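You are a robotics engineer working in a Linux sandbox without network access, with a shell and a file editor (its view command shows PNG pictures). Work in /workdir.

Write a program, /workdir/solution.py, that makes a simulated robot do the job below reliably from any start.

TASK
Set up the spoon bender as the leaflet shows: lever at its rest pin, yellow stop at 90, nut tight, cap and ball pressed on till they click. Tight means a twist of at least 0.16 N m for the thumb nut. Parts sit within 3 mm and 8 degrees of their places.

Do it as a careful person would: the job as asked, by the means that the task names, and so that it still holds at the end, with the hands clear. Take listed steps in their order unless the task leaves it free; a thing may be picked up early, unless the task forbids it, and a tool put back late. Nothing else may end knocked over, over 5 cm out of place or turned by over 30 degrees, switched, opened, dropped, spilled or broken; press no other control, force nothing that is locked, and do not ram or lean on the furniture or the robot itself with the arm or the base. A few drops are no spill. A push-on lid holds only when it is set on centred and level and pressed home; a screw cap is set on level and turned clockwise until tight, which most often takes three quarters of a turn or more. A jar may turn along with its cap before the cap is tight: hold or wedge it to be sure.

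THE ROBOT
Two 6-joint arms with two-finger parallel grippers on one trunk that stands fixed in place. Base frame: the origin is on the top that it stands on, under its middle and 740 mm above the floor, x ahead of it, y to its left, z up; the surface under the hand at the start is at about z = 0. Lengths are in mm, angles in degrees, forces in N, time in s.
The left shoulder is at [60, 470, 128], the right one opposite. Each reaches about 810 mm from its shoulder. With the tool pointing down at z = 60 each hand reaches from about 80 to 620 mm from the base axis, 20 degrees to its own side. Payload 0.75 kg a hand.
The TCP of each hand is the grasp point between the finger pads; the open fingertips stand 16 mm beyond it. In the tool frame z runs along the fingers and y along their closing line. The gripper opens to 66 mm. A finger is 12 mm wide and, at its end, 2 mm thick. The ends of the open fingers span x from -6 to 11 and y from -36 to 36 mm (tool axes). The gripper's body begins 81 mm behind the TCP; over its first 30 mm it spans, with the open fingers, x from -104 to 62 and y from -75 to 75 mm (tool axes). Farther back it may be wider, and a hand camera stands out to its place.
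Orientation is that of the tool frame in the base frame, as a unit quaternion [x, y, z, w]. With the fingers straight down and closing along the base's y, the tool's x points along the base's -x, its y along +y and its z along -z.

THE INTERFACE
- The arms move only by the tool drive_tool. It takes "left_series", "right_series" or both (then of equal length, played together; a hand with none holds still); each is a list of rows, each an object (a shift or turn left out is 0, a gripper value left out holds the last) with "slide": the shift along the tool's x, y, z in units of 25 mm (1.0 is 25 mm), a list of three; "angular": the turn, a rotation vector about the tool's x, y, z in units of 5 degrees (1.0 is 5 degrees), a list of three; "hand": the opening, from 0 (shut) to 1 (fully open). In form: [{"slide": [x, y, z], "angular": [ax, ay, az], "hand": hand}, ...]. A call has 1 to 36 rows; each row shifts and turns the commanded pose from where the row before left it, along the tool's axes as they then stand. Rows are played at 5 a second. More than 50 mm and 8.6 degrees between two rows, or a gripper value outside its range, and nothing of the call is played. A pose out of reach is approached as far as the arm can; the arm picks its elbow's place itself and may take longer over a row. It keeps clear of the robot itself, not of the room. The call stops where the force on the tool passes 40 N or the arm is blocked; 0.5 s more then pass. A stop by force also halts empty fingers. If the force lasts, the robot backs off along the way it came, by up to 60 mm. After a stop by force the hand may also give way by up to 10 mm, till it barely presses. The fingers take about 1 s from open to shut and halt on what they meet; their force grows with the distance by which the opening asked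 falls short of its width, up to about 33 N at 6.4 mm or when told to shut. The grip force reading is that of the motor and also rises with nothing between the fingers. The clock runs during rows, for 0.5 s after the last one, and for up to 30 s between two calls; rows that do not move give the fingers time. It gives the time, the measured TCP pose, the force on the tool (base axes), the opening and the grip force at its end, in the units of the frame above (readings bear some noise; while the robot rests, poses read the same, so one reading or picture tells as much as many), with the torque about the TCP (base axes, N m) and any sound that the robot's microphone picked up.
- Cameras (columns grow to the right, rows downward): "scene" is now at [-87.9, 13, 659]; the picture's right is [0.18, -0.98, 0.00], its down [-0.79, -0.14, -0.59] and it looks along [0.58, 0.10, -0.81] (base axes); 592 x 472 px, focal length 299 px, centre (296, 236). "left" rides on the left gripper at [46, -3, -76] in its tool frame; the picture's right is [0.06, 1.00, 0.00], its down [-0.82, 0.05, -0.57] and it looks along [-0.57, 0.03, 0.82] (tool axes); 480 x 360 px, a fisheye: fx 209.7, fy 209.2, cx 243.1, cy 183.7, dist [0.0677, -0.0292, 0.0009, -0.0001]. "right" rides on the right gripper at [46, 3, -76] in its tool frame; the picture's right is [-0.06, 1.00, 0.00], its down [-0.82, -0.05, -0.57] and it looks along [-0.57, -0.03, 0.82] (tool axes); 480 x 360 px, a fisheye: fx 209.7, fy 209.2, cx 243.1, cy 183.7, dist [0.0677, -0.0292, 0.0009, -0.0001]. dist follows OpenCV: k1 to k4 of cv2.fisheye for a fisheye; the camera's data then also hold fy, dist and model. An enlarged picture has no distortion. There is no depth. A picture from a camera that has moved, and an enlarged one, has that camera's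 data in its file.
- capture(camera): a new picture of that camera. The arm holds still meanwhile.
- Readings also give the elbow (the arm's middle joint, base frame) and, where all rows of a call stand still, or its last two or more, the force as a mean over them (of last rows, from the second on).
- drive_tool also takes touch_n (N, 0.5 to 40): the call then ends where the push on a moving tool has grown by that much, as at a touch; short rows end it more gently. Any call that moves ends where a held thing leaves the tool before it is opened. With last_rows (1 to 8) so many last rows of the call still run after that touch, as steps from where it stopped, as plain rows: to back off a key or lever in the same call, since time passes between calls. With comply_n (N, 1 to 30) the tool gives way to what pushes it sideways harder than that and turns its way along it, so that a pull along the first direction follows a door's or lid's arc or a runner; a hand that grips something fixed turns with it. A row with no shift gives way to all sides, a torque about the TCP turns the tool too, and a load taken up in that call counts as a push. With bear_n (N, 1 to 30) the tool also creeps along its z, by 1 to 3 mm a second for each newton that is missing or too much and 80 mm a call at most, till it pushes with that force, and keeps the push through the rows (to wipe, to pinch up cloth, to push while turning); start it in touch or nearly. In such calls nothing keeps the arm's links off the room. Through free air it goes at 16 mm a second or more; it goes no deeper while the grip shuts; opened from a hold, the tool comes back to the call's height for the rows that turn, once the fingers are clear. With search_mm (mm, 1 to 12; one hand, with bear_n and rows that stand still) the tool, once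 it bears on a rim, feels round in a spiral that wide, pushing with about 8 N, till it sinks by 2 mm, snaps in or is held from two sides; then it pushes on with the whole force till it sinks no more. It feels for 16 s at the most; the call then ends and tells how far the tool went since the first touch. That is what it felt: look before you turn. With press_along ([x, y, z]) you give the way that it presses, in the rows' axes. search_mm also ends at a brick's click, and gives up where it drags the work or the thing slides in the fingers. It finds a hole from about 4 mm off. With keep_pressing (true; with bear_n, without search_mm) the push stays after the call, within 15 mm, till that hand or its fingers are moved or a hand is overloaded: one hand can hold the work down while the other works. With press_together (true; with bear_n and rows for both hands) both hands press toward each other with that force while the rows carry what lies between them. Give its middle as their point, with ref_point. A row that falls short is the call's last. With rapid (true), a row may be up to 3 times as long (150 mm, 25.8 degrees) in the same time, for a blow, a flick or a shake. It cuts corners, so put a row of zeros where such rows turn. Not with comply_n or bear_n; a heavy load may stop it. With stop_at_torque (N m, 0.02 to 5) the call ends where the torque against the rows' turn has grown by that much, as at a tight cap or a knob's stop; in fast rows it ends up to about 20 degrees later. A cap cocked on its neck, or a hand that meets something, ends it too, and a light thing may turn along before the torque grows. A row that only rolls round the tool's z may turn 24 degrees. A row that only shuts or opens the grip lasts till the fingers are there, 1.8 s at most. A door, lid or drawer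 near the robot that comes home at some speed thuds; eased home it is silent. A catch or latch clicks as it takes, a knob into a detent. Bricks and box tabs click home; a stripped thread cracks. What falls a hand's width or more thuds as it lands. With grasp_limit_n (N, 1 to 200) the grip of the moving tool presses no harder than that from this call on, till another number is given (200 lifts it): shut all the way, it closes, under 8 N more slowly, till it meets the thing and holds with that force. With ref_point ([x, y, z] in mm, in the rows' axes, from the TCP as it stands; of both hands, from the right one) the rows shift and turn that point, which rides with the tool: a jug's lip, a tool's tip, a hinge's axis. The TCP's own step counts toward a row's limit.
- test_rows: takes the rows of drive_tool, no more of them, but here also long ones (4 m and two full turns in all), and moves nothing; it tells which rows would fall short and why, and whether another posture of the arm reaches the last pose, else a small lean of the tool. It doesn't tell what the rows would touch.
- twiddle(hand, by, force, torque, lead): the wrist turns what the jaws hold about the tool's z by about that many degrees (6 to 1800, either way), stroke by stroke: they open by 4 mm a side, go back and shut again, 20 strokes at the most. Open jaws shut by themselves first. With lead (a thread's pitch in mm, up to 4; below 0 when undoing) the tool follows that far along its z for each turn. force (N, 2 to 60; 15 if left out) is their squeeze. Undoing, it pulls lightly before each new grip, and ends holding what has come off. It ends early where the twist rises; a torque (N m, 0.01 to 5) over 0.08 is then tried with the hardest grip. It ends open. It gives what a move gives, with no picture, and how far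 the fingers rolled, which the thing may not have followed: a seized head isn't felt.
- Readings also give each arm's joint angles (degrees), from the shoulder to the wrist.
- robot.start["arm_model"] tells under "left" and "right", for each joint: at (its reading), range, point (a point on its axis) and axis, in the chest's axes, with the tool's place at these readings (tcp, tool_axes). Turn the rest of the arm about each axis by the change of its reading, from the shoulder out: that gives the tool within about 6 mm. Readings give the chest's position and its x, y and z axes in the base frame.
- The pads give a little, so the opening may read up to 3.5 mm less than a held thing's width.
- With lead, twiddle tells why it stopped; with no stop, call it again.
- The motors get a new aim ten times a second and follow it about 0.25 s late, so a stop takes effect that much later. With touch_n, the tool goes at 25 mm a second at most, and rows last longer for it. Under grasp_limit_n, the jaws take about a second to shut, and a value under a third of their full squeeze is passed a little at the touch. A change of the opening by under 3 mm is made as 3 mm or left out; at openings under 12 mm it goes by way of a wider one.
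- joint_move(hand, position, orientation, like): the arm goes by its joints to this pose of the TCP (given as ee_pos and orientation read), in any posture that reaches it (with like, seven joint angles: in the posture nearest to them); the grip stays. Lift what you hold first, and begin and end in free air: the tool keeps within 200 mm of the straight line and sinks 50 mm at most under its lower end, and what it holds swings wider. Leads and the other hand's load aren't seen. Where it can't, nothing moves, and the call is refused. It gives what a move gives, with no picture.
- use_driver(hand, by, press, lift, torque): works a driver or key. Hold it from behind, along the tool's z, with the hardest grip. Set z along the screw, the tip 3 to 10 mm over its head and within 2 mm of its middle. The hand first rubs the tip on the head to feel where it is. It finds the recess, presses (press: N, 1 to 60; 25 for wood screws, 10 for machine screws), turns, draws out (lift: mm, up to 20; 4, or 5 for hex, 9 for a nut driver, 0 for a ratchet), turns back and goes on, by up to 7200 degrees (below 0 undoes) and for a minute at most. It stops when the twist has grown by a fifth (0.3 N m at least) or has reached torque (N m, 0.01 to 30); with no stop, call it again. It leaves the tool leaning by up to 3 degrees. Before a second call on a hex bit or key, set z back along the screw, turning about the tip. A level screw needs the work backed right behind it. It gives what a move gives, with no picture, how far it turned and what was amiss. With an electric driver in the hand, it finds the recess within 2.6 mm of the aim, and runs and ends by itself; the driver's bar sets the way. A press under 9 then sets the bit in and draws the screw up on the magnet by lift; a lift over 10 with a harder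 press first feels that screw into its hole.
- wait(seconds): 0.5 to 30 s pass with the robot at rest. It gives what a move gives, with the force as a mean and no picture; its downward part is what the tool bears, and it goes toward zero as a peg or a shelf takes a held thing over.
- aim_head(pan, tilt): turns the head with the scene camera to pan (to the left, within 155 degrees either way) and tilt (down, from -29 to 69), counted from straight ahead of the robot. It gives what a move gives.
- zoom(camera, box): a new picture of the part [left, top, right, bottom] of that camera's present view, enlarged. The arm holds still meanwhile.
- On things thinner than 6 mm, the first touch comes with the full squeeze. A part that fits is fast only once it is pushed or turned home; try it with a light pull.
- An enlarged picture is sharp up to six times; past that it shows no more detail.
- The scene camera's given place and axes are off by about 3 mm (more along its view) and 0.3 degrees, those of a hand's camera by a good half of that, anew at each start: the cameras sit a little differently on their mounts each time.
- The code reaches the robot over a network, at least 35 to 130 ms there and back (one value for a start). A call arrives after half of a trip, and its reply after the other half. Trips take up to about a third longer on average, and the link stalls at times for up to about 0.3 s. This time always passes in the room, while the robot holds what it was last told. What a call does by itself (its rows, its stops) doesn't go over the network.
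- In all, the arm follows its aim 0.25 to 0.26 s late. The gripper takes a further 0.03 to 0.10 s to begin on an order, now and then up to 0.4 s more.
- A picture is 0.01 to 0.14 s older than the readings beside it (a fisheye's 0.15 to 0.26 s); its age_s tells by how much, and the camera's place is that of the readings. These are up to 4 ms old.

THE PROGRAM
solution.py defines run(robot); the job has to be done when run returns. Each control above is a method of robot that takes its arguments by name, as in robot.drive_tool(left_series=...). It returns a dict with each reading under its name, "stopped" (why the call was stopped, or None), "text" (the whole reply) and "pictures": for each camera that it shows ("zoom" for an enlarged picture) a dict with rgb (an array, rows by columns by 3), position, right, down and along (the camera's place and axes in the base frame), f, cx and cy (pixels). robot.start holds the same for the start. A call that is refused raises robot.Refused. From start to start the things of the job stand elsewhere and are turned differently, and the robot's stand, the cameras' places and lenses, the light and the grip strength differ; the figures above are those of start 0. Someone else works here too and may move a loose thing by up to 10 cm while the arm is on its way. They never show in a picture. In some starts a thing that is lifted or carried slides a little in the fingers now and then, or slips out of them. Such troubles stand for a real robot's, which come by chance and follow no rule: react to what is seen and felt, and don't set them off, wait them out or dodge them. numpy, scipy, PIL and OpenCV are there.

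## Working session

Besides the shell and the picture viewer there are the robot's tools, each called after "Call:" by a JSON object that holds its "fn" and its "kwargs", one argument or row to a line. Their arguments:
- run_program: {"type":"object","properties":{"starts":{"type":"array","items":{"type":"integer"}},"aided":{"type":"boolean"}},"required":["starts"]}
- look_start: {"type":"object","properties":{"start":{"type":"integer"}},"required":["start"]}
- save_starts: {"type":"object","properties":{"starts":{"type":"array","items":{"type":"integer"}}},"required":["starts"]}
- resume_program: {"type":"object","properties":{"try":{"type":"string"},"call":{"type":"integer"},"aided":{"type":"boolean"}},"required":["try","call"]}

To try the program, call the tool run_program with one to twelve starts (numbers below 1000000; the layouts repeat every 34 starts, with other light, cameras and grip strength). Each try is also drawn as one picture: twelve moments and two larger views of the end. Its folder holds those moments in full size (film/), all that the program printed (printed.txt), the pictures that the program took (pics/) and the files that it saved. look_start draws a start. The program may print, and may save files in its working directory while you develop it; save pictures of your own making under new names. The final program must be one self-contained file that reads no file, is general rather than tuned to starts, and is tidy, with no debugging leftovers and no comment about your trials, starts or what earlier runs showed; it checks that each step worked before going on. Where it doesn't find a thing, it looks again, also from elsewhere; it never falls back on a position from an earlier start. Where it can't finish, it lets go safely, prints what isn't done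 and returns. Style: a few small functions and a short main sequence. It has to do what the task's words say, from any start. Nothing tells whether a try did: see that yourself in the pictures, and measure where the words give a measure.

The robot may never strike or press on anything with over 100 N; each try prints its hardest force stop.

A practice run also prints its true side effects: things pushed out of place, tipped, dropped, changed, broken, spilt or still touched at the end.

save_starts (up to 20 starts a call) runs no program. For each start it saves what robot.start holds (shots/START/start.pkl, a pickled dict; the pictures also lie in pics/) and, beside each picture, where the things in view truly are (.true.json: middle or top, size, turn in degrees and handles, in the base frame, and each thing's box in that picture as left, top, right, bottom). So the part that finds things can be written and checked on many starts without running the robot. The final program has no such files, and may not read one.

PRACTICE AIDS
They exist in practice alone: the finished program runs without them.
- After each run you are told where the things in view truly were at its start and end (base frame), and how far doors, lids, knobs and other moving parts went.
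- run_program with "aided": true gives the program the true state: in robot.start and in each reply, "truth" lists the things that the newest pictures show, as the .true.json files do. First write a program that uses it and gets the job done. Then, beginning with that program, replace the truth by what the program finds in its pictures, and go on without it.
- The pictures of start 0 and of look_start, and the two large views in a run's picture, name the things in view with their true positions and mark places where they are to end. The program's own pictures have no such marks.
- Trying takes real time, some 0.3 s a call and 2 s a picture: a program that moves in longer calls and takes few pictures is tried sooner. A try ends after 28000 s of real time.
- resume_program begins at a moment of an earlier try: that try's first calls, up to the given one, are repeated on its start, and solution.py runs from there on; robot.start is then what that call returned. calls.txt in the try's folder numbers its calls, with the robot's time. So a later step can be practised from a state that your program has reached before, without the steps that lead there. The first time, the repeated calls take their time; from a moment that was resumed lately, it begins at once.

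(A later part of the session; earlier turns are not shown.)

```bash
cd /workdir; cat dev/src/c_vision.py dev/src/d_arm.py
```

```text
# ---------------------------------------------------------------- measuring in pictures

Fit = namedtuple("Fit", "pose support weight")     # support: the share of the outline that is seen
NO_FIT = Fit(None, 0, None)


def camera_pose(picture):
    pose = shift(*picture["position"])
    axes = np.column_stack([picture[key] for key in ("right", "down", "along")])
    pose[:3, :3] = Rotation.from_matrix(axes).as_matrix()
    return pose


class View:
    """An undistorted picture; `locate` tells its camera's pose by the errors known at the time."""

    def __init__(self, picture, locate, depth=750):
        self.locate, self.pose, self.f, self.depth = locate, locate(), picture["f"], depth
        self.centre = np.array([picture["cx"], picture["cy"]]) - 0.5
        self.rgb = cv2.GaussianBlur(picture["rgb"].astype(np.float32), (0, 0), 0.9)
        self.size = np.array(self.rgb.shape[1::-1])
        red, _, blue = np.moveaxis(self.rgb, 2, 0)
        self.cues = {BLUE: np.log(np.maximum(blue - red, 0) + 12) / 2, LIGHT: np.log(blue + 8)}
        self.tones = np.log(self.rgb + 12)

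    def pixels(self, points):
        local = carry(inv(self.pose), points)
        return local[..., :2] / np.maximum(local[..., 2:], 1) * self.f + self.centre

    def shows(self, pixels, border=3):
        return ((pixels > border) & (pixels < self.size - 1 - border)).all(-1)

    def on_level(self, pixels, z):
        """Where the rays through these pixels meet a level plane."""
        flat = (np.asarray(pixels, float) - self.centre) / self.f
        rays = np.insert(flat, 2, 1, axis=-1) @ self.pose[:3, :3].T
        return self.pose[:3, 3] + rays * (z - self.pose[2, 3]) / np.minimum(rays[..., 2:], -1e-3)

    def outline(self, shape, pose):
        """A shape's visible edge points: own coordinates, pixels, pixel normals and cues."""
        points, tangents, cues = shape(carry(inv(pose), self.pose[:3, 3]))
        pixels = self.pixels(carry(pose, points))
        along = self.pixels(carry(pose, points + 0.1 * tangents)) - pixels
        normals = along[:, ::-1] * [1, -1] / (norm(along, axis=1, keepdims=True) + 1e-9)
        return points, pixels, normals, cues

    @cached_property
    def grain(self):
        """Each pixel's edge as a complex number: its clearness, and its direction doubled."""
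        width = max(self.f / self.depth, 1.4)
        down, right = np.gradient(cv2.GaussianBlur(self.tones, (0, 0), 0.4 * width), axis=(0, 1))
        slopes = (right + 1j * down) * width
        return gaussian_filter((slopes ** 2).sum(2) / ((abs(slopes) ** 2).sum(2) + 0.04 ** 2), 0.8 * width)

    @cached_property
    def tints(self):
        """Each pixel's tint against the table's, which fills most of the working area."""
        pixels = self.pixels(grid(250, 10) + [300, 100, 0])
        tones = self.tones - np.median(sample(self.tones, pixels[self.shows(pixels)]), axis=0)
        return tones @ np.array([[1 / 3, 1, 0], [1 / 3, -1, -1], [1 / 3, 0, 1]], np.float32)

    def match(self, shape, attitude, spots):
        """Score and pose where, of some neighbouring spots, a shape's outline follows the edges best."""
        points, _, normals, _ = self.outline(shape, shift(*spots.mean(0)) @ attitude)
        pixels = self.pixels(carry(attitude, points[::2]) + spots[:, None])
        x, y = np.moveaxis(np.clip(pixels + 0.5, 0, self.size - 1).astype(int), -1, 0)
        scores = (((self.grain[y, x] * (normals[::2] @ [1, -1j]) ** 2).real - 0.1) * self.shows(pixels)).sum(1)
        return scores.max(), shift(*spots[scores.argmax()]) @ attitude

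    def covered(self, things):
        """The mask of the pixels that these things (pose, shape) fill."""
        mask = np.zeros(self.rgb.shape[:2], np.uint8)
        for pose, shape in things:
            pixels = np.clip(self.outline(shape, pose)[1], -9000, 9000)
            cv2.fillConvexPoly(mask, cv2.convexHull(pixels.astype(np.int32)), 1)
        return mask


def sample(image, pixels):
    if image.ndim == 3:
        return np.stack([sample(image[..., k], pixels) for k in range(3)], -1)
    return map_coordinates(image, [pixels[..., 1], pixels[..., 0]], order=1, mode="nearest")


def nearest_edges(view, pixels, normals, cues, reach):
    """For each point: how far along its normal the likeliest edge lies, and whether there is one."""
    steps = np.arange(-reach - 3, reach + 3.1, 0.5)
    line = pixels[:, None] + steps[:, None] * normals[:, None]
    tones, colours = sample(view.tones, line), sample(view.rgb, line)
    strength = norm(tones[:, 4:] - tones[:, :-4], axis=2) * 2
    for cue, image in view.cues.items():
        profile = sample(image, line[cues == cue])
        strength[cues == cue] = profile[:, 4:] - profile[:, :-4]
    steps, rows = steps[2:-2], np.arange(len(pixels))
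    peak = (strength >= np.roll(strength, 1, 1)) & (strength >= np.roll(strength, -1, 1))
    merit = peak * np.sqrt(np.clip(strength, 0, 0.8)) * np.exp(-0.5 * (steps / reach) ** 2)
    best = merit[:, 4:-4].argmax(1) + 4
    near = best[:, None] + np.arange(-3, 4)
    slope = norm(colours[:, 3:-1] - colours[:, 1:-3], axis=2)[rows[:, None], near] ** 4 + 1e-9
    found = peak[rows, best] & (strength[rows, best] > 0.13) & view.shows(pixels)
    return (slope * steps[near]).sum(1) / slope.sum(1), found


def refine(views, shape, guess, spread, reaches=(4, 3, 2, 2), start=None):
    """Pulls a shape onto the edges in the views; spread says how far each of its axes may give."""
    pose, prior = guess if start is None else start, np.diag(np.asarray(spread, float) ** -2)
    for reach in reaches:
        slopes, gaps, shown = [], [], 0
        for view in views:
            points, pixels, normals, cues = view.outline(shape, pose)
            gap, found = nearest_edges(view, pixels, normals, cues, reach)
            moved = [view.pixels(carry(pose @ nudge(step), points)) for step in np.eye(6) * 0.01]
            slopes.append((((moved - pixels) * normals).sum(2).T * 100)[found])
            gaps.append(gap[found])
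            shown += view.shows(pixels).sum()
        slopes, gaps, step = np.vstack(slopes), np.concatenate(gaps), np.zeros(6)
        for scale in np.geomspace(reach, max(0.6, reach / 5), 8):
            trust = (1 + ((gaps - slopes @ step) / scale) ** 2) ** -2 / (2 * scale) ** 2
            weight = slopes.T @ (slopes * trust[:, None])
            step = np.linalg.solve(weight + prior, slopes.T @ (trust * gaps) - prior @ step_between(guess, pose))
        pose = pose @ nudge(step)
    return Fit(pose, (abs(gaps - slopes @ step) < 1).sum() / max(shown, 40), weight)


# ---------------------------------------------------------------- the arms

SHOULDER = {"left": shift(60, 470, 128), "right": shift(60, -470, 128)}
JOINT_SIGN = {"left": np.array([-1, 1, 1, -1, 1, -1]), "right": np.ones(6)}
JOINT_LOW = np.array([-130, -45, 28, -100, 16, -160])
JOINT_HIGH = np.array([130, 67, 168, 100, 120, 160])
UPPER_ARM, FOREARM, WRIST = (60, 0, 300), 300, (0, 0, -200)
SAG = np.array([0, 0.9, 0.5, 0, 0, 0])       # how far the joints rest from their command
RUN_UP = np.array([0.8, 1.9, 1.5, 0, 0, 0])  # more than the joints' friction bands
UP, DOWN = np.array([0, 0, 1.0]), turn("y", 180)
STILL = {"slide": [0, 0, 0]}


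def forward(side, q):
    elbow = SHOULDER[side] @ turn("z", q[0]) @ turn("y", q[1]) @ shift(*UPPER_ARM)
    wrist = elbow @ turn("y", q[2]) @ shift(z=FOREARM)
    return wrist @ turn("z", q[3]) @ turn("y", q[4]) @ turn("z", q[5]) @ shift(z=-WRIST[2])


def inverse(side, tool):
    """Joint angles for a tool pose, or None if it is out of reach."""
    x, y, z = carry(inv(SHOULDER[side]) @ tool, WRIST)
    upper, crank = norm(UPPER_ARM), np.arctan2(UPPER_ARM[0], UPPER_ARM[2])
    cosine = (x * x + y * y + z * z - upper ** 2 - FOREARM ** 2) / (2 * upper * FOREARM)
    if abs(cosine) > 1:
        return None
    bend = np.arccos(cosine)
    rise = np.arctan2(np.hypot(x, y), z) - np.arctan2(FOREARM * np.sin(bend), upper + FOREARM * cosine)
    q = np.degrees([np.arctan2(y, x), rise - crank, bend + crank])
    wrist = turn("y", -q[1] - q[2]) @ turn("z", -q[0]) @ tool
    return np.r_[q, heading(wrist[:2, 2]), lean(wrist[:3, 2]), heading([-wrist[2, 0], wrist[2, 1]])]


def rows_through(poses):
    steps = [step_between(a, b) for a, b in zip(poses, poses[1:])]
    return [{"slide": list(step[:3] / 25), "angular": list(step[3:] / 5)} for step in steps]


class Arm:
    """One arm: its readings, the errors found in them, and its moves in true coordinates."""

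    def __init__(self, robot, side):
        self.robot, self.side = robot, side
        self.offsets, self.camera_error = np.zeros(6), np.eye(4)
        self.read(robot.start)
        self.lens = robot.start["pictures"][side]
        self.nominal_mount = inv(self.reading) @ camera_pose(self.lens)
        self.aim, self.shut, self.clicked = self.q - SAG, False, False

    def read(self, reply):
        self.reply, self.width = reply, reply[self.side + "_gripper_width"]
        self.reading = shift(*reply[self.side + "_ee_pos"])
        self.reading[:3, :3] = Rotation.from_quat(reply[self.side + "_orientation"]).as_matrix()
        q = np.delete(reply[self.side + "_joint angles"], 2) * JOINT_SIGN[self.side]
        grain = np.repeat([0.05, 0.04], 3)
        self.q = q + least_squares(
            lambda d: np.r_[step_between(self.reading, forward(self.side, q + d)) / grain, d / 0.03],
            np.zeros(6), max_nfev=2).x

    @property
    def tool(self):
        return forward(self.side, self.q + self.offsets)

    @property
    def mount(self):
        return self.nominal_mount @ self.camera_error

    def allows(self, q):
        """Whether a true posture lies well within the joints' ranges."""
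        return q is not None and ((q - self.offsets > JOINT_LOW) & (q - self.offsets < JOINT_HIGH)).all()

    def drive(self, rows, aim, **options):
        """Plays rows that lead to the commanded posture `aim`; tells why they were stopped, if they were."""
        for first in range(0, len(rows), 36):
            self.read(self.robot.drive_tool(**{self.side + "_series": rows[first:first + 36]}, **options))
            self.clicked |= any(sound in str(self.reply.get("heard")) for sound in ("snap", "click"))
            if self.reply["stopped"]:
                break
        self.aim = self.q - SAG if self.reply["stopped"] or aim is None else aim
        return self.reply["stopped"]

    def swing(self, *postures, pace=30):
        """Goes through true postures, all joints turning evenly; the command keeps its lead."""
        aims = [self.aim] + [q - self.offsets + self.aim - self.q for q in postures]
        poses = [forward(self.side, self.aim)]
        for a, b in zip(aims, aims[1:]):
            probe = [forward(self.side, q) for q in np.linspace(a, b, 7)]
            steps = np.array([step_between(*pair) for pair in zip(probe, probe[1:])]) * 6
            count = int(max(norm(steps[:, :3], axis=1).max() / pace, norm(steps[:, 3:], axis=1).max() / 7)) + 1
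            poses += [forward(self.side, q) for q in np.linspace(a, b, count + 1)[1:]]
        if self.drive(rows_through(poses) + [STILL], aims[-1]):
            raise Trouble("a move was cut short: " + self.reply["stopped"])
        if abs(self.aim + SAG - self.q).max() > 5:
            self.aim = self.q - SAG
            raise Trouble("the arm did not get where it was sent")

    def go(self, tool, pace=20):
        q = inverse(self.side, tool)
        if q is None:
            raise Trouble("a pose is out of reach")
        self.swing(q, pace=pace)

    def slide(self, way, pace=12, **options):
        """A straight shift; tells why it was stopped, if it was."""
        aim, count = forward(self.side, self.aim), int(norm(way) / pace) + 1
        rows = [{"slide": list(aim[:3, :3].T @ way / count / 25)}] * count
        return self.drive(rows + [STILL], inverse(self.side, shift(*way) @ aim), **options)

    def roll(self, angle, pace, **options):
        """Turns the hand about its own axis; tells why it was stopped, if it was."""
        count = int(abs(angle) / pace) + 1
        rows = [{"angular": [0, 0, angle / count / 5]}] * count
        return self.drive(rows + [STILL], self.aim + [0, 0, 0, 0, 0, angle], **options)

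    def relax(self):
        """Stops pushing: the command goes back to where the arm is."""
        aims = [forward(self.side, q) for q in np.linspace(self.aim, self.q - SAG, 3)]
        self.drive(rows_through(aims), self.q - SAG)

    def approach(self, tool, point=(0, 0, 0)):
        """Brings a point of the tool down on its place so that no joint turns back through its friction."""
        goal, q = carry(tool, point), inverse(self.side, tool)
        if q is None:
            raise Trouble("a pose is out of reach")
        run_up = carry(forward(self.side, q - RUN_UP), WRIST) - carry(tool, WRIST)
        for share in (2, 1.15, 0.7):
            self.go(shift(*share * run_up) @ tool)
        for offset in (0.35 * run_up, 0.04 * run_up + 3 * UP, 0):
            self.slide(goal + offset - carry(self.tool, point))

    @property
    def holding(self):
        return self.shut and self.width > 4

    @property
    def twist(self):
        return self.reply[self.side + "_ft_torque"][2]

    def jaws(self, width, **options):
        self.shut = width == 0
        self.drive([{"hand": float(np.clip(width / 66, 0, 1))}, STILL], self.aim, **options)

    def look(self, point=None, radius=None):
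        """An enlarged view round a point, or a wide one."""
        box, local = [100, 0, 380, 280], 130 * UP
        if point is not None:
            local = carry(inv(self.tool @ self.mount), point)
            angle = np.arctan2(norm(local[:2]), local[2])
            bent = angle * np.polyval([*self.lens["dist"][::-1], 1], angle ** 2) * self.lens["f"]
            half = np.clip(radius / norm(local) * self.lens["f"], 40, 140)
            middle = local[:2] / norm(local[:2]) * bent + [self.lens["cx"], self.lens["cy"]]
            middle = np.clip(middle, half, [480 - half, 360 - half])
            box = [*(middle - half), *(middle + half)]
        picture = self.robot.zoom(camera=self.side, box=[int(v) for v in box])["pictures"]["zoom"]
        q, seen_from = self.q, inv(forward(self.side, self.q)) @ camera_pose(picture)
        return View(picture, lambda: forward(self.side, q + self.offsets) @ seen_from @ self.camera_error, local[2])
```

```bash
cd /workdir; cat dev/src/e_world.py dev/src/f_find.py
```

```text
# ---------------------------------------------------------------- the bench and the calibration

ARM_SPREAD = [1, 0.5, 0.7, 3, 3, 3] + [1.5] * 3 + [0.2] * 3      # joint offsets, camera mount
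HEAD_SPREAD = [2.5, 2.5, 5, 0.3, 0.3, 0.3]
COARSE, FINE = (50, 40, 30, 20, 12, 8, 4, 3, 2), (12, 8, 4, 3, 2)   # how far edges are sought, in pixels
ROBOT_SOLIDS = [(shift(), Turned([(55, 0, 20), (35, 0, 700)]))] + [
    (shift(*pose[:2, 3]), Turned([(104, 0, 25), (70, 0, 160)])) for pose in SHOULDER.values()]


class Bench:
    """What is known of the bench: the plate, the parts, the obstacles, and the errors of arms and cameras."""

    def __init__(self, robot):
        self.robot = robot
        self.arms = {side: Arm(robot, side) for side in ("left", "right")}
        self.head_error, self.plate, self.first_plate = np.eye(4), None, None
        self.sightings, self.errors = [], np.zeros(33)
        self.poses, self.solids, self.clutter = {}, list(ROBOT_SOLIDS), np.zeros((0, 3))
        self.loose, self.mistakes = list(PARTS), {name: [] for name in PARTS}

    def look(self, point=None, radius=None):
        """The scene camera's whole view, or its view round a point of the last whole one."""
        if point is None:
            picture = self.robot.capture(camera="scene")["pictures"]["scene"]
        else:
            half = max(radius * self.whole.f / norm(point - self.whole.pose[:3, 3]), 39) * np.array([1.254, 1])
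            middle = np.clip(self.whole.pixels(point), half, self.whole.size - half)
            box = [int(v) for v in (*(middle - half), *(middle + half))]
            picture = self.robot.zoom(camera="scene", box=box)["pictures"]["zoom"]
        view = View(picture, lambda: camera_pose(picture) @ self.head_error)
        if point is None:
            self.whole = view
        return view

    def learn(self, view, fit, expected):
        """Adds a sighting, with the pose that its thing should have before the camera, and refits all errors."""
        doubt = inv(fit.weight + 1e-6 * np.eye(6)) + np.diag([0.3] * 3 + [0.08] * 3) ** 2
        self.sightings.append((inv(view.pose) @ fit.pose, expected, np.linalg.cholesky(inv(doubt)).T))
        spread = np.r_[ARM_SPREAD, ARM_SPREAD, HEAD_SPREAD, 50, 50, 10]

        def misfit(errors):
            self.adopt(errors)
            misses = [root @ step_between(seen, expect()) for seen, expect, root in self.sightings]
            return np.concatenate([errors / spread, *misses])

        self.adopt(least_squares(misfit, self.errors, max_nfev=4, x_scale=spread).x)

    def adopt(self, errors):
        self.errors = errors
        for arm, own in zip(self.arms.values(), errors[:24].reshape(2, 12)):
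            arm.offsets, arm.camera_error = own[:6], nudge(own[6:])
        self.head_error = nudge(errors[24:30])
        self.plate = self.first_plate @ shift(*errors[30:32]) @ turn("z", errors[32])

    def seat(self, name):
        part = PARTS[name]
        return (self.plate if part.on == "plate" else self.poses[part.on]) @ part.seat

    def credit(self, name, fit):
        """A fit's support, less for each time that the same sighting came to nothing."""
        gaps = [] if fit.pose is None else [(fit.pose - pose)[:3] for pose in self.mistakes[name]]
        return fit.support * 0.7 ** sum(norm(gap[:, 3]) < 15 and norm(gap[:, 2]) < 0.5 for gap in gaps)

    def things(self, without=None):
        """Pose and shape of everything known but one part."""
        parts = [(pose, PARTS[name].shape) for name, pose in self.poses.items() if name != without]
        return self.solids + [(self.plate, solid) for solid in PLATE_SOLIDS] + parts

    def gaps(self, points, without=None):
        return distance(self.things(without), points)


def distance(things, points):
    return np.min([solid.distance(carry(inv(pose), points)) for pose, solid in things], axis=0)


def facing(side, point, yaw=0.0, tilt=0.0):
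    """A tool pose at a point: yaw counts from the arm's own direction, tilt points the fingers outward."""
    outward = heading(point - SHOULDER[side][:3, 3])
    return shift(*point) @ turn("z", outward) @ turn("y", -tilt) @ turn("z", yaw) @ DOWN


def park(arm):
    posture = np.array([-8 if arm.side == "left" else 8, -20, 108, 0, 92, 0])
    if norm(arm.q + arm.offsets - posture) > 10:
        arm.swing(posture)


def find_plate(bench):
    view = bench.look()
    red, green, blue = np.moveaxis(view.rgb, 2, 0)
    spots = view.on_level(np.argwhere((blue > 1.5 * red + 4) & (blue > 1.15 * green))[:, ::-1], PLATE_TOP)
    spots = spots[(spots[:, 0] > 80) & (spots[:, 0] < 700)]
    if len(spots) < 200:
        raise Trouble("the plate is not in view")
    spot = spots[norm(spots - np.median(spots, axis=0), axis=1) < 150].mean(0)
    view = bench.look(spot, 125)
    guesses = [shift(*spot) @ turn("z", yaw) @ shift(*-(PLATE.low + PLATE.high) / 2) for yaw in range(0, 360, 30)]
    fit = max((refine([view], plate_shape, guess, [30, 30, 6, 0.5, 0.5, 30], COARSE) for guess in guesses),
              key=lambda fit: fit.support)
    if fit.support < 0.55:
        raise Trouble("the plate is not clearly seen")
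    bench.first_plate = shift(*fit.pose[:2, 3], PLATE_TOP) @ turn("z", heading(fit.pose[:2, 0]))
    bench.learn(view, fit, lambda: inv(view.locate()) @ bench.plate)


def sight_plate(bench, arm):
    view = arm.look()
    fit = max((refine([view], plate_shape, bench.plate, [15] * 3 + [5] * 3, reaches) for reaches in (COARSE, FINE)),
              key=lambda fit: fit.support)
    if fit.support > 0.5:
        bench.learn(view, fit, lambda: inv(view.locate()) @ bench.plate)
    return fit.support > 0.5


def sight_fingers(bench, arm):
    arm.jaws(40)
    view = arm.look(arm.tool[:3, 3], 36)
    view.pose = arm.mount
    fit = refine([view], finger_shape(arm.width), np.eye(4), [2] * 3 + [0.2] * 3, COARSE[2:])
    if fit.support > 0.6:
        bench.learn(view, fit, lambda: inv(arm.mount))
    arm.jaws(66)


def calibrate(bench):
    """Finds the plate, then the errors of both arms by looking at it from several sides."""
    for arm in bench.arms.values():
        park(arm)
    bench.robot.aim_head(pan=15, tilt=55)
    find_plate(bench)
    middle = carry(bench.plate, [25, 10, 0])
    looks = {"left": [((0, 0, 140), 0, 0), ((-10, 0, 120), 70, 0), ((-50, 30, 120), 0, 20),
                      ((-20, 0, 120), -60, 0), ((-40, -70, 120), -90, 0)],
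             "right": [((-60, -130, 160), 0, 35), ((-110, -150, 130), 30, 15), ((-20, -130, 130), -40, 30)]}
    for side, arm in bench.arms.items():
        sight_fingers(bench, arm)
        good = 0
        for offset, yaw, tilt in looks[side]:
            tool = facing(side, middle + offset, yaw, tilt)
            if arm.allows(inverse(side, tool)):
                arm.go(tool, pace=30)
                good += sight_plate(bench, arm)
        park(arm)
        if good < 2:
            raise Trouble(f"the {side} hand's camera does not find the plate")


# ---------------------------------------------------------------- finding things

# Lightness, red against green and blue against green: logarithms, counted from the table's.
TINTS = {BALL: (-0.7, 1.1, 0.15), CAP: (-0.4, -0.76, -0.3), "angle stop": (-0.23, 0.13, -1.06),
         NUT: (-0.7, 0.16, -0.66), "spacer ring": (-0.8, 0.32, -0.5), LEVER: (-0.9, -0.12, 0.25),
         "roller": (0.35, -0.08, 0.17), "forming die": (-0.3, -0.07, 0.16), "tall stop": (-0.25, -0.06, 0.15)}
LYING = {BALL: [80.5], "angle stop": [79.5], NUT: [90, 63]}      # tilts; other parts lie level
LEAFLET_FACE, LEAFLET = Box((-210, 0, 0), (210, 301, 0)), Box((-210, 0, -170), (210, 301, 0))


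def mosaic(bench):
    """One sharp view of the whole working area, joined from six enlarged pictures."""
    whole, rows = bench.look(), []
    for top in (132, 250):
        tiles = [bench.robot.zoom(camera="scene", box=[left, top, left + 148, top + 118])["pictures"]["zoom"]
                 for left in (74, 222, 370)]
        rows.append(np.hstack([tile["rgb"] * (whole.rgb[top:top + 118, left:left + 148].mean((0, 1))
                                              / tile["rgb"].mean((0, 1))) for left, tile in zip((74, 222, 370), tiles)]))
    picture = dict(tiles[0], rgb=np.vstack(rows), cy=tiles[0]["cy"] + len(rows[0]))
    return View(picture, whole.locate)


def find_furniture(bench):
    """The two leaflets, the back wall behind them, and the left wall, where the table's brightness drops."""
    view, wall = bench.whole, Box((0, -2000, 0), (500, 2000, 1500))
    for ys in (range(-60, 420, 5), range(-660, -330, 5)):
        spots = np.array([[x, y, 0.0] for x in range(370, 640, 5) for y in ys])
        guesses = [view.match(LEAFLET_FACE, turn("z", yaw) @ turn("x", 61.7), spots) for yaw in range(-114, -65, 2)]
        bench.solids.append((shift(-5) @ max(guesses, key=lambda guess: guess[0])[1], LEAFLET))
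    bench.solids.append((shift(max(pose[0, 3] for pose, _ in bench.solids) + 200), wall))
    ys = np.arange(540, 760, 2.0)
    brightness = sample(view.tones[..., 0], view.pixels([[[x, y, 0] for x in range(250, 480, 6)] for y in ys]))
    drop = np.clip(brightness[:-4] - brightness[4:], -0.25, 0.25).mean(1)
    bench.solids.append((shift(y=ys[drop.argmax()]) @ turn("z", 90), wall))


def mark(name):
    """A point of a part round which its tint shows."""
    return np.array([90, 0, 10] if name == LEVER else [0, 0, 0.85 * PARTS[name].height])


def resting(name, tilt, yaw=0):
    """A part's pose on the table, with its mark over the origin."""
    pose = turn("z", yaw) @ turn("y", tilt) @ shift(*-mark(name))
    return shift(z=-heights(name, pose).min()) @ pose


def attitudes(name):
    """The poses in which a part usually rests, and those in which it may also."""
    if name == LEVER:
        return [turn("z", yaw) @ resting(name, 0) for yaw in range(0, 360, 4)], []
    lying = [turn("z", yaw) @ pose for pose in [resting(name, tilt) for tilt in LYING.get(name, [90])]
             for yaw in range(0, 360, 12)]
    if name == BALL:
        return lying + [resting(name, 0)], []
    return [resting(name, 0)], lying + [resting(name, 180)] * (name not in ("spacer ring", "forming die", "roller"))


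def best_fit(view, name, guesses, rise, count=6, credit=lambda fit: fit.support):
    """Of the likeliest guesses (score, pose), the one that explains most; rise: how far heights may be off."""
    fits, shape = [], PARTS[name].shape
    for _, pose in sorted(guesses, key=lambda guess: -guess[0])[:count]:
        spin = 4 if name == LEVER else 0.01
        spread = [4, 4, rise, 0.2, 0.2, spin] if abs(pose[2, 2]) > 0.9 else [rise, 4, 4, 8, 1, 0.01]
        fits += [refine([view], shape, pose, spread, reaches) for reaches in (FINE, FINE[2:])]
    return max(fits, key=lambda fit: (credit(fit) - 0.3) * len(view.outline(shape, fit.pose)[0]), default=NO_FIT)


def patches(bench, view, name):
    """The pixels of a part's tint, in open view, that nothing known accounts for; in small groups."""
    known = [(pose, PARTS[other].shape) for other, pose in bench.poses.items() if other != name]
    known += [(bench.plate, solid) for solid in PLATE_SOLIDS[1:]] + ROBOT_SOLIDS[1:]
    leeway = [0.35, 0.1, 0.14] + 0.25 * np.abs(TINTS[name])
    mask = (norm((view.tints - TINTS[name]) / leeway, axis=2) < 1) & (view.covered(known) == 0)
    mask = cv2.dilate(cv2.erode(mask.astype(np.uint8), np.ones((4, 4))), np.ones((17, 17)))
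    pixels = np.argwhere(mask[::3, ::3])[:, ::-1] * 3
    rays = np.array([view.on_level(pixels, z) for z in (10, 50, 90, 130)])
    pixels = pixels[(rays[0, :, 1] > -290) & (distance(bench.solids, rays) > 0).all(0)]
    return [pixels[(pixels // 120 == cell).all(1)] for cell in np.unique(pixels // 120, axis=0)]


def find_part(bench, view, name):
    """Searches a view for a part, on the table and on the plate."""
    guesses, groups = [], patches(bench, view, name)
    for poses in attitudes(name):
        for patch in groups:
            matches = []
            for pose in poses:
                height = carry(pose, mark(name))[2]
                spots = view.on_level(patch, height + PLATE_TOP)
                over_plate = PLATE.distance(carry(inv(bench.plate), spots) * [1, 1, 0]) <= 0
                spots[~over_plate] = view.on_level(patch[~over_plate], height)
                matches.append(view.match(PARTS[name].shape, pose, spots - height * UP))
            guesses += sorted(matches, key=lambda match: -match[0])[:3]
        fit = best_fit(view, name, guesses, 0.1, 36, lambda fit: bench.credit(name, fit))
        if fit.support > 0.6 and not bench.mistakes[name]:
            break
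    return fit


def survey(bench):
    """Finds the loose parts, and the other things on the table, with both arms out of the way."""
    for arm in bench.arms.values():
        park(arm)
    view = mosaic(bench)
    bench.poses = {name: pose for name, pose in bench.poses.items() if name not in bench.loose}
    for name in filter(bench.loose.__contains__, TINTS):
        fit = find_part(bench, view, name)
        if fit.support > 0.45:
            bench.poses[name] = fit.pose
    known = cv2.dilate(view.covered(bench.things()[len(bench.solids):]), np.ones((9, 9)))
    other = cv2.erode((norm(view.tints / [0.6, 0.07, 0.11], axis=2) > 1).astype(np.uint8), np.ones((3, 3))) > known
    spots = view.on_level(np.argwhere(other[::3, ::3])[:, ::-1] * 3, 20)
    bench.clutter = spots[(spots[:, 0] > 40) & (distance(bench.solids, spots) > 0)]


def scout(bench, name):
    """Looks for a part also from the hands, which see what is hidden from the head."""
    views = [mosaic(bench)]
    for side, bearings in (("left", (-10, -35, -60)), ("right", (45, 65))):
        arm = bench.arms[side]
        for bearing, roll in itertools.product(bearings, (-90, 90)):
            arm.swing(np.array([bearing, 5, 85, 0, 90, roll]))
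            views.append(arm.look())
        park(arm)
    fit = max((find_part(bench, view, name) for view in views), key=lambda fit: bench.credit(name, fit))
    if fit.support > 0.45:
        bench.poses[name] = fit.pose


def framing(name, pose):
    """The point and the radius of a view that shows a part."""
    half = PARTS[name].height / 2
    return (carry(pose, [70, 0, 10]), 110) if name == LEVER else (carry(pose, half * UP), half + 35)


def look_closely(bench, arm, name):
    """Measures a part from the hand that hovers over it."""
    pose = bench.poses.pop(name)
    view = arm.look(*framing(name, pose))
    guesses = [view.match(PARTS[name].shape, turn("z", yaw) @ placed(pose, 0), grid(22, 0.8) + pose[:3, 3])
               for yaw in ((0,) if upright(pose) and name != LEVER else range(-9, 10, 3))]
    fit = best_fit(view, name, guesses, 3)
    if fit.support < 0.45:
        bench.mistakes[name].append(pose)
        raise Trouble(f"the {name} is not where it was seen")
    bench.poses[name] = fit.pose


def sight_lever(bench, views, plate):
    """Measures how the lever is turned on its post."""
    post = shift(*PARTS[LEVER].seat[:3, 3])
    poses = sorted((plate @ post @ turn("z", angle) for angle in np.arange(-2, 50, 0.7)), key=lambda pose: -sum(
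        view.match(Lever(), placed(pose, 0), pose[None, :3, 3])[0] for view in views))
    fit = max((refine(views, Lever(), pose, [0.3, 0.3, 0.3, 0.1, 0.1, 1], FINE) for pose in poses[:3]),
              key=lambda fit: fit.support)
    NOTE("  lever %.2f" % heading((inv(plate) @ fit.pose)[:2, 0]), SHOW("lever", fit.pose))
    if fit.support < 0.25:
        raise Trouble("the lever is not seen on its post")
    bench.poses[LEVER] = bench.plate @ inv(plate) @ fit.pose


def sight_seat(bench, arm, name, near):
    """A part's seat as the hand that hovers over it sees it; near: its enlarged view."""
    views = [arm.look(), near]
    plate = refine(views, plate_shape, bench.plate, [1, 1, 1, 0.3, 0.3, 0.3], FINE).pose
    if PARTS[name].on == LEVER:
        sight_lever(bench, views, plate)
    return plate @ inv(bench.plate) @ bench.seat(name)


def find_on_seat(bench, arm, name):
    """Looks at a seat from the hand that hovers over it; if the part is on its pin, notes its pose."""
    bench.poses.pop(name, None)
    point, radius = framing(name, bench.seat(name))
    view = arm.look(point, max(radius, 60))
    seat = sight_seat(bench, arm, name, view)
    guesses = [view.match(PARTS[name].shape, turn("z", yaw) @ placed(seat, 0), grid(1.5, 0.5) + seat[:3, 3] + rise * UP)
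               for rise in range(0, int(PARTS[name].depth) + 2, 2) for yaw in (range(-6, 7, 2) if name == LEVER else [0])]
    fit = best_fit(view, name, guesses, 2)
    NOTE("  seat", step_between(seat, fit.pose))
    if fit.support > 0.4:
        bench.poses[name] = bench.seat(name) @ inv(seat) @ fit.pose


def off_seat(bench, name):
    """How far from its seat a part is known to be."""
    return norm((bench.poses[name] - bench.seat(name))[:3, 3]) if name in bench.poses else np.inf
```

```bash
cd /workdir; cat dev/src/g_plan.py dev/src/h_hands.py
```

```text
# ---------------------------------------------------------------- planning

Plan = namedtuple("Plan", "arm hold width goal")     # hold: the tool's pose in the part's frame
HOVER, SPARE = 60, 11        # height for a last look; opening beyond a part's width


def route(arm, tool):
    """The postures that lead down to a tool pose from well above everything, or None."""
    low, near = (inverse(arm.side, shift(z=height) @ tool) for height in (0, HOVER))
    if low is None or near is None or not all(arm.allows(q) for q in (low, near)):
        return None
    reach = norm(carry(inv(SHOULDER[arm.side]) @ tool, WRIST)[:2])
    hub, high = (inverse(arm.side, SHOULDER[arm.side] @ turn("z", low[0]) @ shift(out, 0, up) @ DOWN)
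                 for out, up in ((350, 70), (np.clip(reach, 290, 520), 45)))
    hub[5] = near[5]
    high[3:] = (hub[3:] + near[3:]) / 2
    return [hub, high, near, low]


def tightness(bench, arm, tool, width, name):
    """How close to things the arm comes on its way to a tool pose; infinite where it cannot go."""
    postures = route(arm, tool)
    if postures is None:
        return np.inf
    postures = np.linspace(postures[:-1], postures[1:], 4, axis=1)[:, 1:].reshape(-1, 6)
    fingers, body, links = [], [], []
    for k, q in enumerate(postures):
        pose, opening = forward(arm.side, q), width if k > 5 else 66
        ends = np.vstack([finger_corners(opening, back) for back in (0, 6, 13, 21, 30, 40, 52, 66, 82)])
        fingers.append(carry(pose, np.vstack([ends, (ends[::2] + ends[1::2]) / 2])))
        body.append(carry(pose, HAND_BODY))
        upper = SHOULDER[arm.side] @ turn("z", q[0]) @ turn("y", q[1])
        links += [carry(upper, [20, 0, 300]), *np.linspace(carry(upper, UPPER_ARM), carry(pose, WRIST), 6)]
    fingers, body = np.vstack(fingers), np.vstack(body)
    gap = min(bench.gaps(fingers, name).min(), bench.gaps(body, name).min() - 5,
              bench.gaps(np.array(links)).min() - 45, body[:, 2].min() - 6)
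    if gap < 1 or crowding(bench, body, 14) > 3:
        return np.inf
    return 120 / min(gap, 15) + 3 * crowding(bench, fingers, 4) ** 0.5


def crowding(bench, points, radius):
    """How many points of the clutter on the table have one of these points low over them."""
    low = points[points[:, 2] < 25, :2]
    return (cKDTree(low).query(bench.clutter[:, :2], distance_upper_bound=radius)[0] < radius).sum() if len(low) else 0


def holds(name, pose):
    """The ways to grip a part where it lies: hold, width and how little it is liked."""
    floor, grips = heights(name, pose).min(), PARTS[name].grips[:1 if upright(pose) else None]
    for rank, (frame, width, spins, reach, middle) in enumerate(grips):
        tips = finger_corners(width + SPARE, 0)
        for spin, pitch in itertools.product(spins, range(5, 361, 5)):
            hold = frame @ turn("z", spin) @ turn("y", pitch) @ shift(-middle, 0, reach - TIP)
            tool = pose @ hold
            if tool[2, 2] < -0.6 and abs(tool[2, 1]) < 0.3:
                short = max(floor + 1.5 - carry(tool, tips)[:, 2].min(), 0) / -tool[2, 2]
                dislike = lean(-tool[:3, 2]) + 60 * abs(tool[2, 1]) + 3 * short + 40 * (rank > 0)
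                if reach - short > 3:
                    yield hold @ shift(z=-short), width, dislike


def upright(pose):
    return lean(pose[:3, 2]) < 25


def heights(name, pose):
    """The heights of points all over a part's outline."""
    eyes = np.array([(900, 0, 0), (-900, 0, 0), (0, 900, 0), (0, -900, 0), (1, 0, 900)])
    return carry(pose, np.vstack([PARTS[name].shape(eye)[0] for eye in eyes] + [PARTS[name].height * UP]))[:, 2]


def spun(goal, hold):
    """A round part's lying pose, spun so that the hand comes from above."""
    return goal if abs(goal[2, 2]) > 0.9 else goal @ turn("z", heading(-goal[2]) - heading(hold[:, 2]))


def cheapest(bench, name, pose, arms, goals, most_slant=180):
    """The safest way to take a part from a pose to one of the goal poses, or None."""
    options = [(cost + 5 * np.random.rand(), Plan(arm, hold, width, None))
               for hold, width, cost in holds(name, pose) if lean(-hold[:3, 2]) <= most_slant
               for arm in arms if route(arm, pose @ hold)]
    best, least = None, np.inf
    for cost, plan in sorted(options, key=lambda option: option[0]):
        ends = [spun(goal, plan.hold) for goal in goals]
        tilts = np.array([lean(-(goal @ plan.hold)[:3, 2]) for goal in ends])
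        if not ends or tilts.min() > 61 or cost + tilts.min() + 16 > least:
            continue
        cost += tightness(bench, plan.arm, pose @ plan.hold, plan.width + SPARE, name)
        for k in np.argsort(tilts):
            if tilts[k] <= 61 and cost + tilts[k] + 8 < least:
                total = cost + tilts[k] + tightness(bench, plan.arm, ends[k] @ plan.hold, plan.width + SPARE, name)
                if total < least:
                    best, least = plan._replace(goal=ends[k]), total
    return best


def free_spot(bench, name):
    """The clearest place on the table that both arms reach."""
    spots = grid(130, 15) + [210, 10, 10]
    spots = spots[(spots[:, 0] > 160) & (np.hypot(spots[:, 0] - 60, abs(spots[:, 1]) + 470) < 540)]
    room = bench.gaps(spots, name)
    if len(bench.clutter):
        room = np.minimum(room, np.sort(norm(spots[:, None] - bench.clutter, axis=2), axis=1)[:, :8].max(1))
    return spots[np.argmax(np.minimum(room, 90) - 0.05 * norm(spots - [210, 10, 0], axis=1))] * [1, 1, 0]


def plan_fitting(bench, name, pose):
    if not upright(pose):
        return None
    goals = [bench.seat(name) @ turn("z", spin) for spin in ([0] if name == LEVER else range(0, 360, 30))]
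    return cheapest(bench, name, pose, [bench.arms["left"]], goals, 1 if name in (NUT, CAP, BALL) else 21)


def poses_at(name, spot, tilt):
    """A part's poses with some tilt on a spot, turned all ways round."""
    pose = turn("y", tilt) @ shift(-70 if name == LEVER else 0, 0, -PARTS[name].height / 2)
    pose = shift(z=-heights(name, pose).min()) @ pose
    return [shift(*spot) @ turn("z", yaw) @ pose for yaw in range(0, 360, 20)]


def plan_moving(bench, name, pose):
    """A move to a free spot that stands the part up, or else lays it so that the next move can."""
    spot, arms, outline = free_spot(bench, name), bench.arms.values(), PARTS[name].shape(900 * UP + 1)[0]
    standing = [goal for goal in poses_at(name, spot, 0) if bench.gaps(carry(goal, outline), name).min() > 8]
    plan = cheapest(bench, name, pose, arms, standing)
    if plan or upright(pose):
        return plan
    lying = poses_at(name, spot, LYING.get(name, [90])[0])
    good = np.array([cheapest(bench, name, goal, arms, standing) is not None for goal in lying])
    for chosen in (good & np.roll(good, 1) & np.roll(good, -1), good):
        plan = plan or cheapest(bench, name, pose, arms, list(itertools.compress(lying, chosen)))
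    for tilt in (105, 180) if pose[2, 2] < -0.9 else ():
        plan = plan or cheapest(bench, name, pose, arms, poses_at(name, spot, tilt))
    return plan


# ---------------------------------------------------------------- taking and putting

def come_down(arm, tool):
    """Goes from anywhere above the bench to hover over a tool pose."""
    postures = route(arm, tool)
    if postures is None:
        raise Trouble("a pose is out of reach")
    arm.swing(*postures[:3])


def draw_in(arm):
    """Goes from hovering over the work to high above the bench."""
    postures = route(arm, shift(z=-HOVER) @ arm.tool)
    if postures:
        arm.swing(postures[1], postures[0])


def lower(arm, tool, point, beyond=0.0, push=7.0):
    """Lowers a point of the tool onto its place, or until the command leads by `push`; tells what is left to go."""
    goal = carry(tool, point)
    left = carry(arm.tool, point) - goal
    while left[2] + beyond > 0.7 and push > 0:
        step = np.clip(left[2] + beyond, 1.2, 9)
        if arm.slide(-step * UP - np.clip(left, -1, 1) * [0.6, 0.6, 0]):
            push = 0
        before, left = left[2], carry(arm.tool, point) - goal
        push -= step - (before - left[2])
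    return left[2]


def held_pose(arm, name, guess):
    """The pose of the gripped part in the tool's frame, where it may have slid or pivoted."""
    if not arm.holding:
        raise Trouble(f"the {name} is not in the hand")
    tool, pad, lever = arm.tool, shift(PAD_MIDDLE, 0, TIP - 7), name == LEVER
    shape, half = PARTS[name].shape, PARTS[name].height / 2
    view = arm.look(carry(tool @ guess, [37, 0, 10] if lever else half * UP), 70 if lever else half + 25)
    slides = grid(4, 1)[:, [0, 2, 1]] @ tool[:3, :3].T
    spins = [shift(37.5) @ turn("z", spin) @ shift(-37.5) for spin in (range(-16, 17, 2) if lever else [0])]
    turned = [tool @ pad @ turn("y", pitch) @ inv(pad) @ guess @ spin
              for spin in spins for pitch in ((-5, 0, 5) if lever else range(-15, 16, 3))]
    best = NO_FIT
    for slip in (0, 7, 14, 21):
        expected = shift(z=-slip) @ tool @ guess
        starts = sorted((view.match(shape, placed(pose, 0), pose[:3, 3] + slides - slip * UP) for pose in turned),
                        key=lambda start: -start[0])
        for start in [expected] + [pose for _, pose in starts[:3]]:
            fit = refine([view], shape, expected, [3, 3, 3, 4, 4, 8 if lever else 0.01], FINE, start)
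            best = max(best, fit, key=lambda fit: fit.support)
        if best.support > 0.6:
            break
    if best.support < 0.45:
        raise Trouble(f"the {name} is not where it should be in the hand")
    return inv(tool) @ best.pose


def grasp(bench, name, plan):
    """Closes a hand on a part; gives the part's pose in the tool's frame."""
    arm = plan.arm
    arm.jaws(66)
    come_down(arm, bench.poses[name] @ plan.hold)
    look_closely(bench, arm, name)
    tool = bench.poses[name] @ plan.hold
    arm.jaws(plan.width + SPARE)
    arm.approach(shift(z=heights(name, bench.poses[name]).max() + TIP + 3 - tool[2, 3]) @ tool)
    stuck = lower(arm, tool, [0, 0, 0])
    held = inv(arm.tool) @ bench.poses.pop(name)
    if stuck > 3:
        raise Trouble(f"the fingers met something beside the {name}")
    arm.jaws(0, grasp_limit_n=200)
    if abs(arm.width + 1 - plan.width) > 4:
        arm.jaws(plan.width + SPARE)
        raise Trouble(f"the grip missed the {name}")
    return shift(y=-(held @ plan.hold)[1, 3]) @ held


def take(bench, name, plan):
    """Picks a part up; gives its pose in the tool's frame."""
    held, plan.arm.clicked = grasp(bench, name, plan), False
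    plan.arm.slide(HOVER * UP, pace=15)
    held = held_pose(plan.arm, name, held)
    draw_in(plan.arm)
    return held


def aim_for(arm, name, held, goal):
    """The tool pose that puts the held part at a goal, turned as little as its roundness allows."""
    if name != LEVER:
        now = inv(goal) @ arm.tool @ held
        goal = goal @ turn("z", heading([now[0, 0] + now[1, 1], now[1, 0] - now[0, 1]]))
    return goal @ inv(held)


def let_go(bench, arm, name, pose):
    arm.relax()
    arm.jaws(arm.width + SPARE + arm.shut)
    bench.poses[name] = pose
    arm.slide(HOVER * UP, pace=15)


def set_down(bench, name, plan, held):
    arm = plan.arm
    come_down(arm, plan.goal @ inv(held))
    held = held_pose(arm, name, held)
    tool = aim_for(arm, name, held, plan.goal)
    arm.approach(shift(z=6) @ tool)
    lower(arm, tool, [0, 0, 0], beyond=5, push=2.5)
    let_go(bench, arm, name, plan.goal)
    draw_in(arm)


def sink(arm, name, tool, foot):
    """Lowers a held part as far as it goes without force, feeling for the way where it stands on a rim."""
    for feel in (True, True, False):
        stuck = lower(arm, tool, foot, beyond=4)
        aside = norm((carry(arm.tool, foot) - carry(tool, foot))[:2])
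        NOTE("  stuck", carry(arm.tool, foot) - carry(tool, foot), arm.reply["left_ft_force"], arm.width)
        if stuck < PARTS[name].loose or aside > 6 or not arm.holding:
            return arm.holding and aside <= 6
        if feel:
            arm.drive([STILL] * 2, None, bear_n=9, search_mm=3, press_along=list(-arm.reading[2, :3]))
    return False


def insert(bench, name, plan, held):
    """Brings the held part over its pin or into its hole, measuring both from one place."""
    arm, depth = plan.arm, PARTS[name].depth
    come_down(arm, shift(z=depth - 25) @ plan.goal @ inv(held))
    for _ in range(4):
        seat = sight_seat(bench, arm, name, arm.look(bench.seat(name)[:3, 3], 70))
        held = held_pose(arm, name, held)
        tool, foot = aim_for(arm, name, held, seat), held[:3, 3]
        arm.approach(shift(z=depth + 2.5) @ tool, foot)
        NOTE("  entry", carry(arm.tool, foot) - carry(tool, foot), step_between(arm.tool, tool)[3:])
        if sink(arm, name, tool, foot):
            return
        arm.slide((tool[2, 3] + depth + 35 - arm.tool[2, 3]) * UP)
    raise Trouble(f"the {name} does not go in")
```

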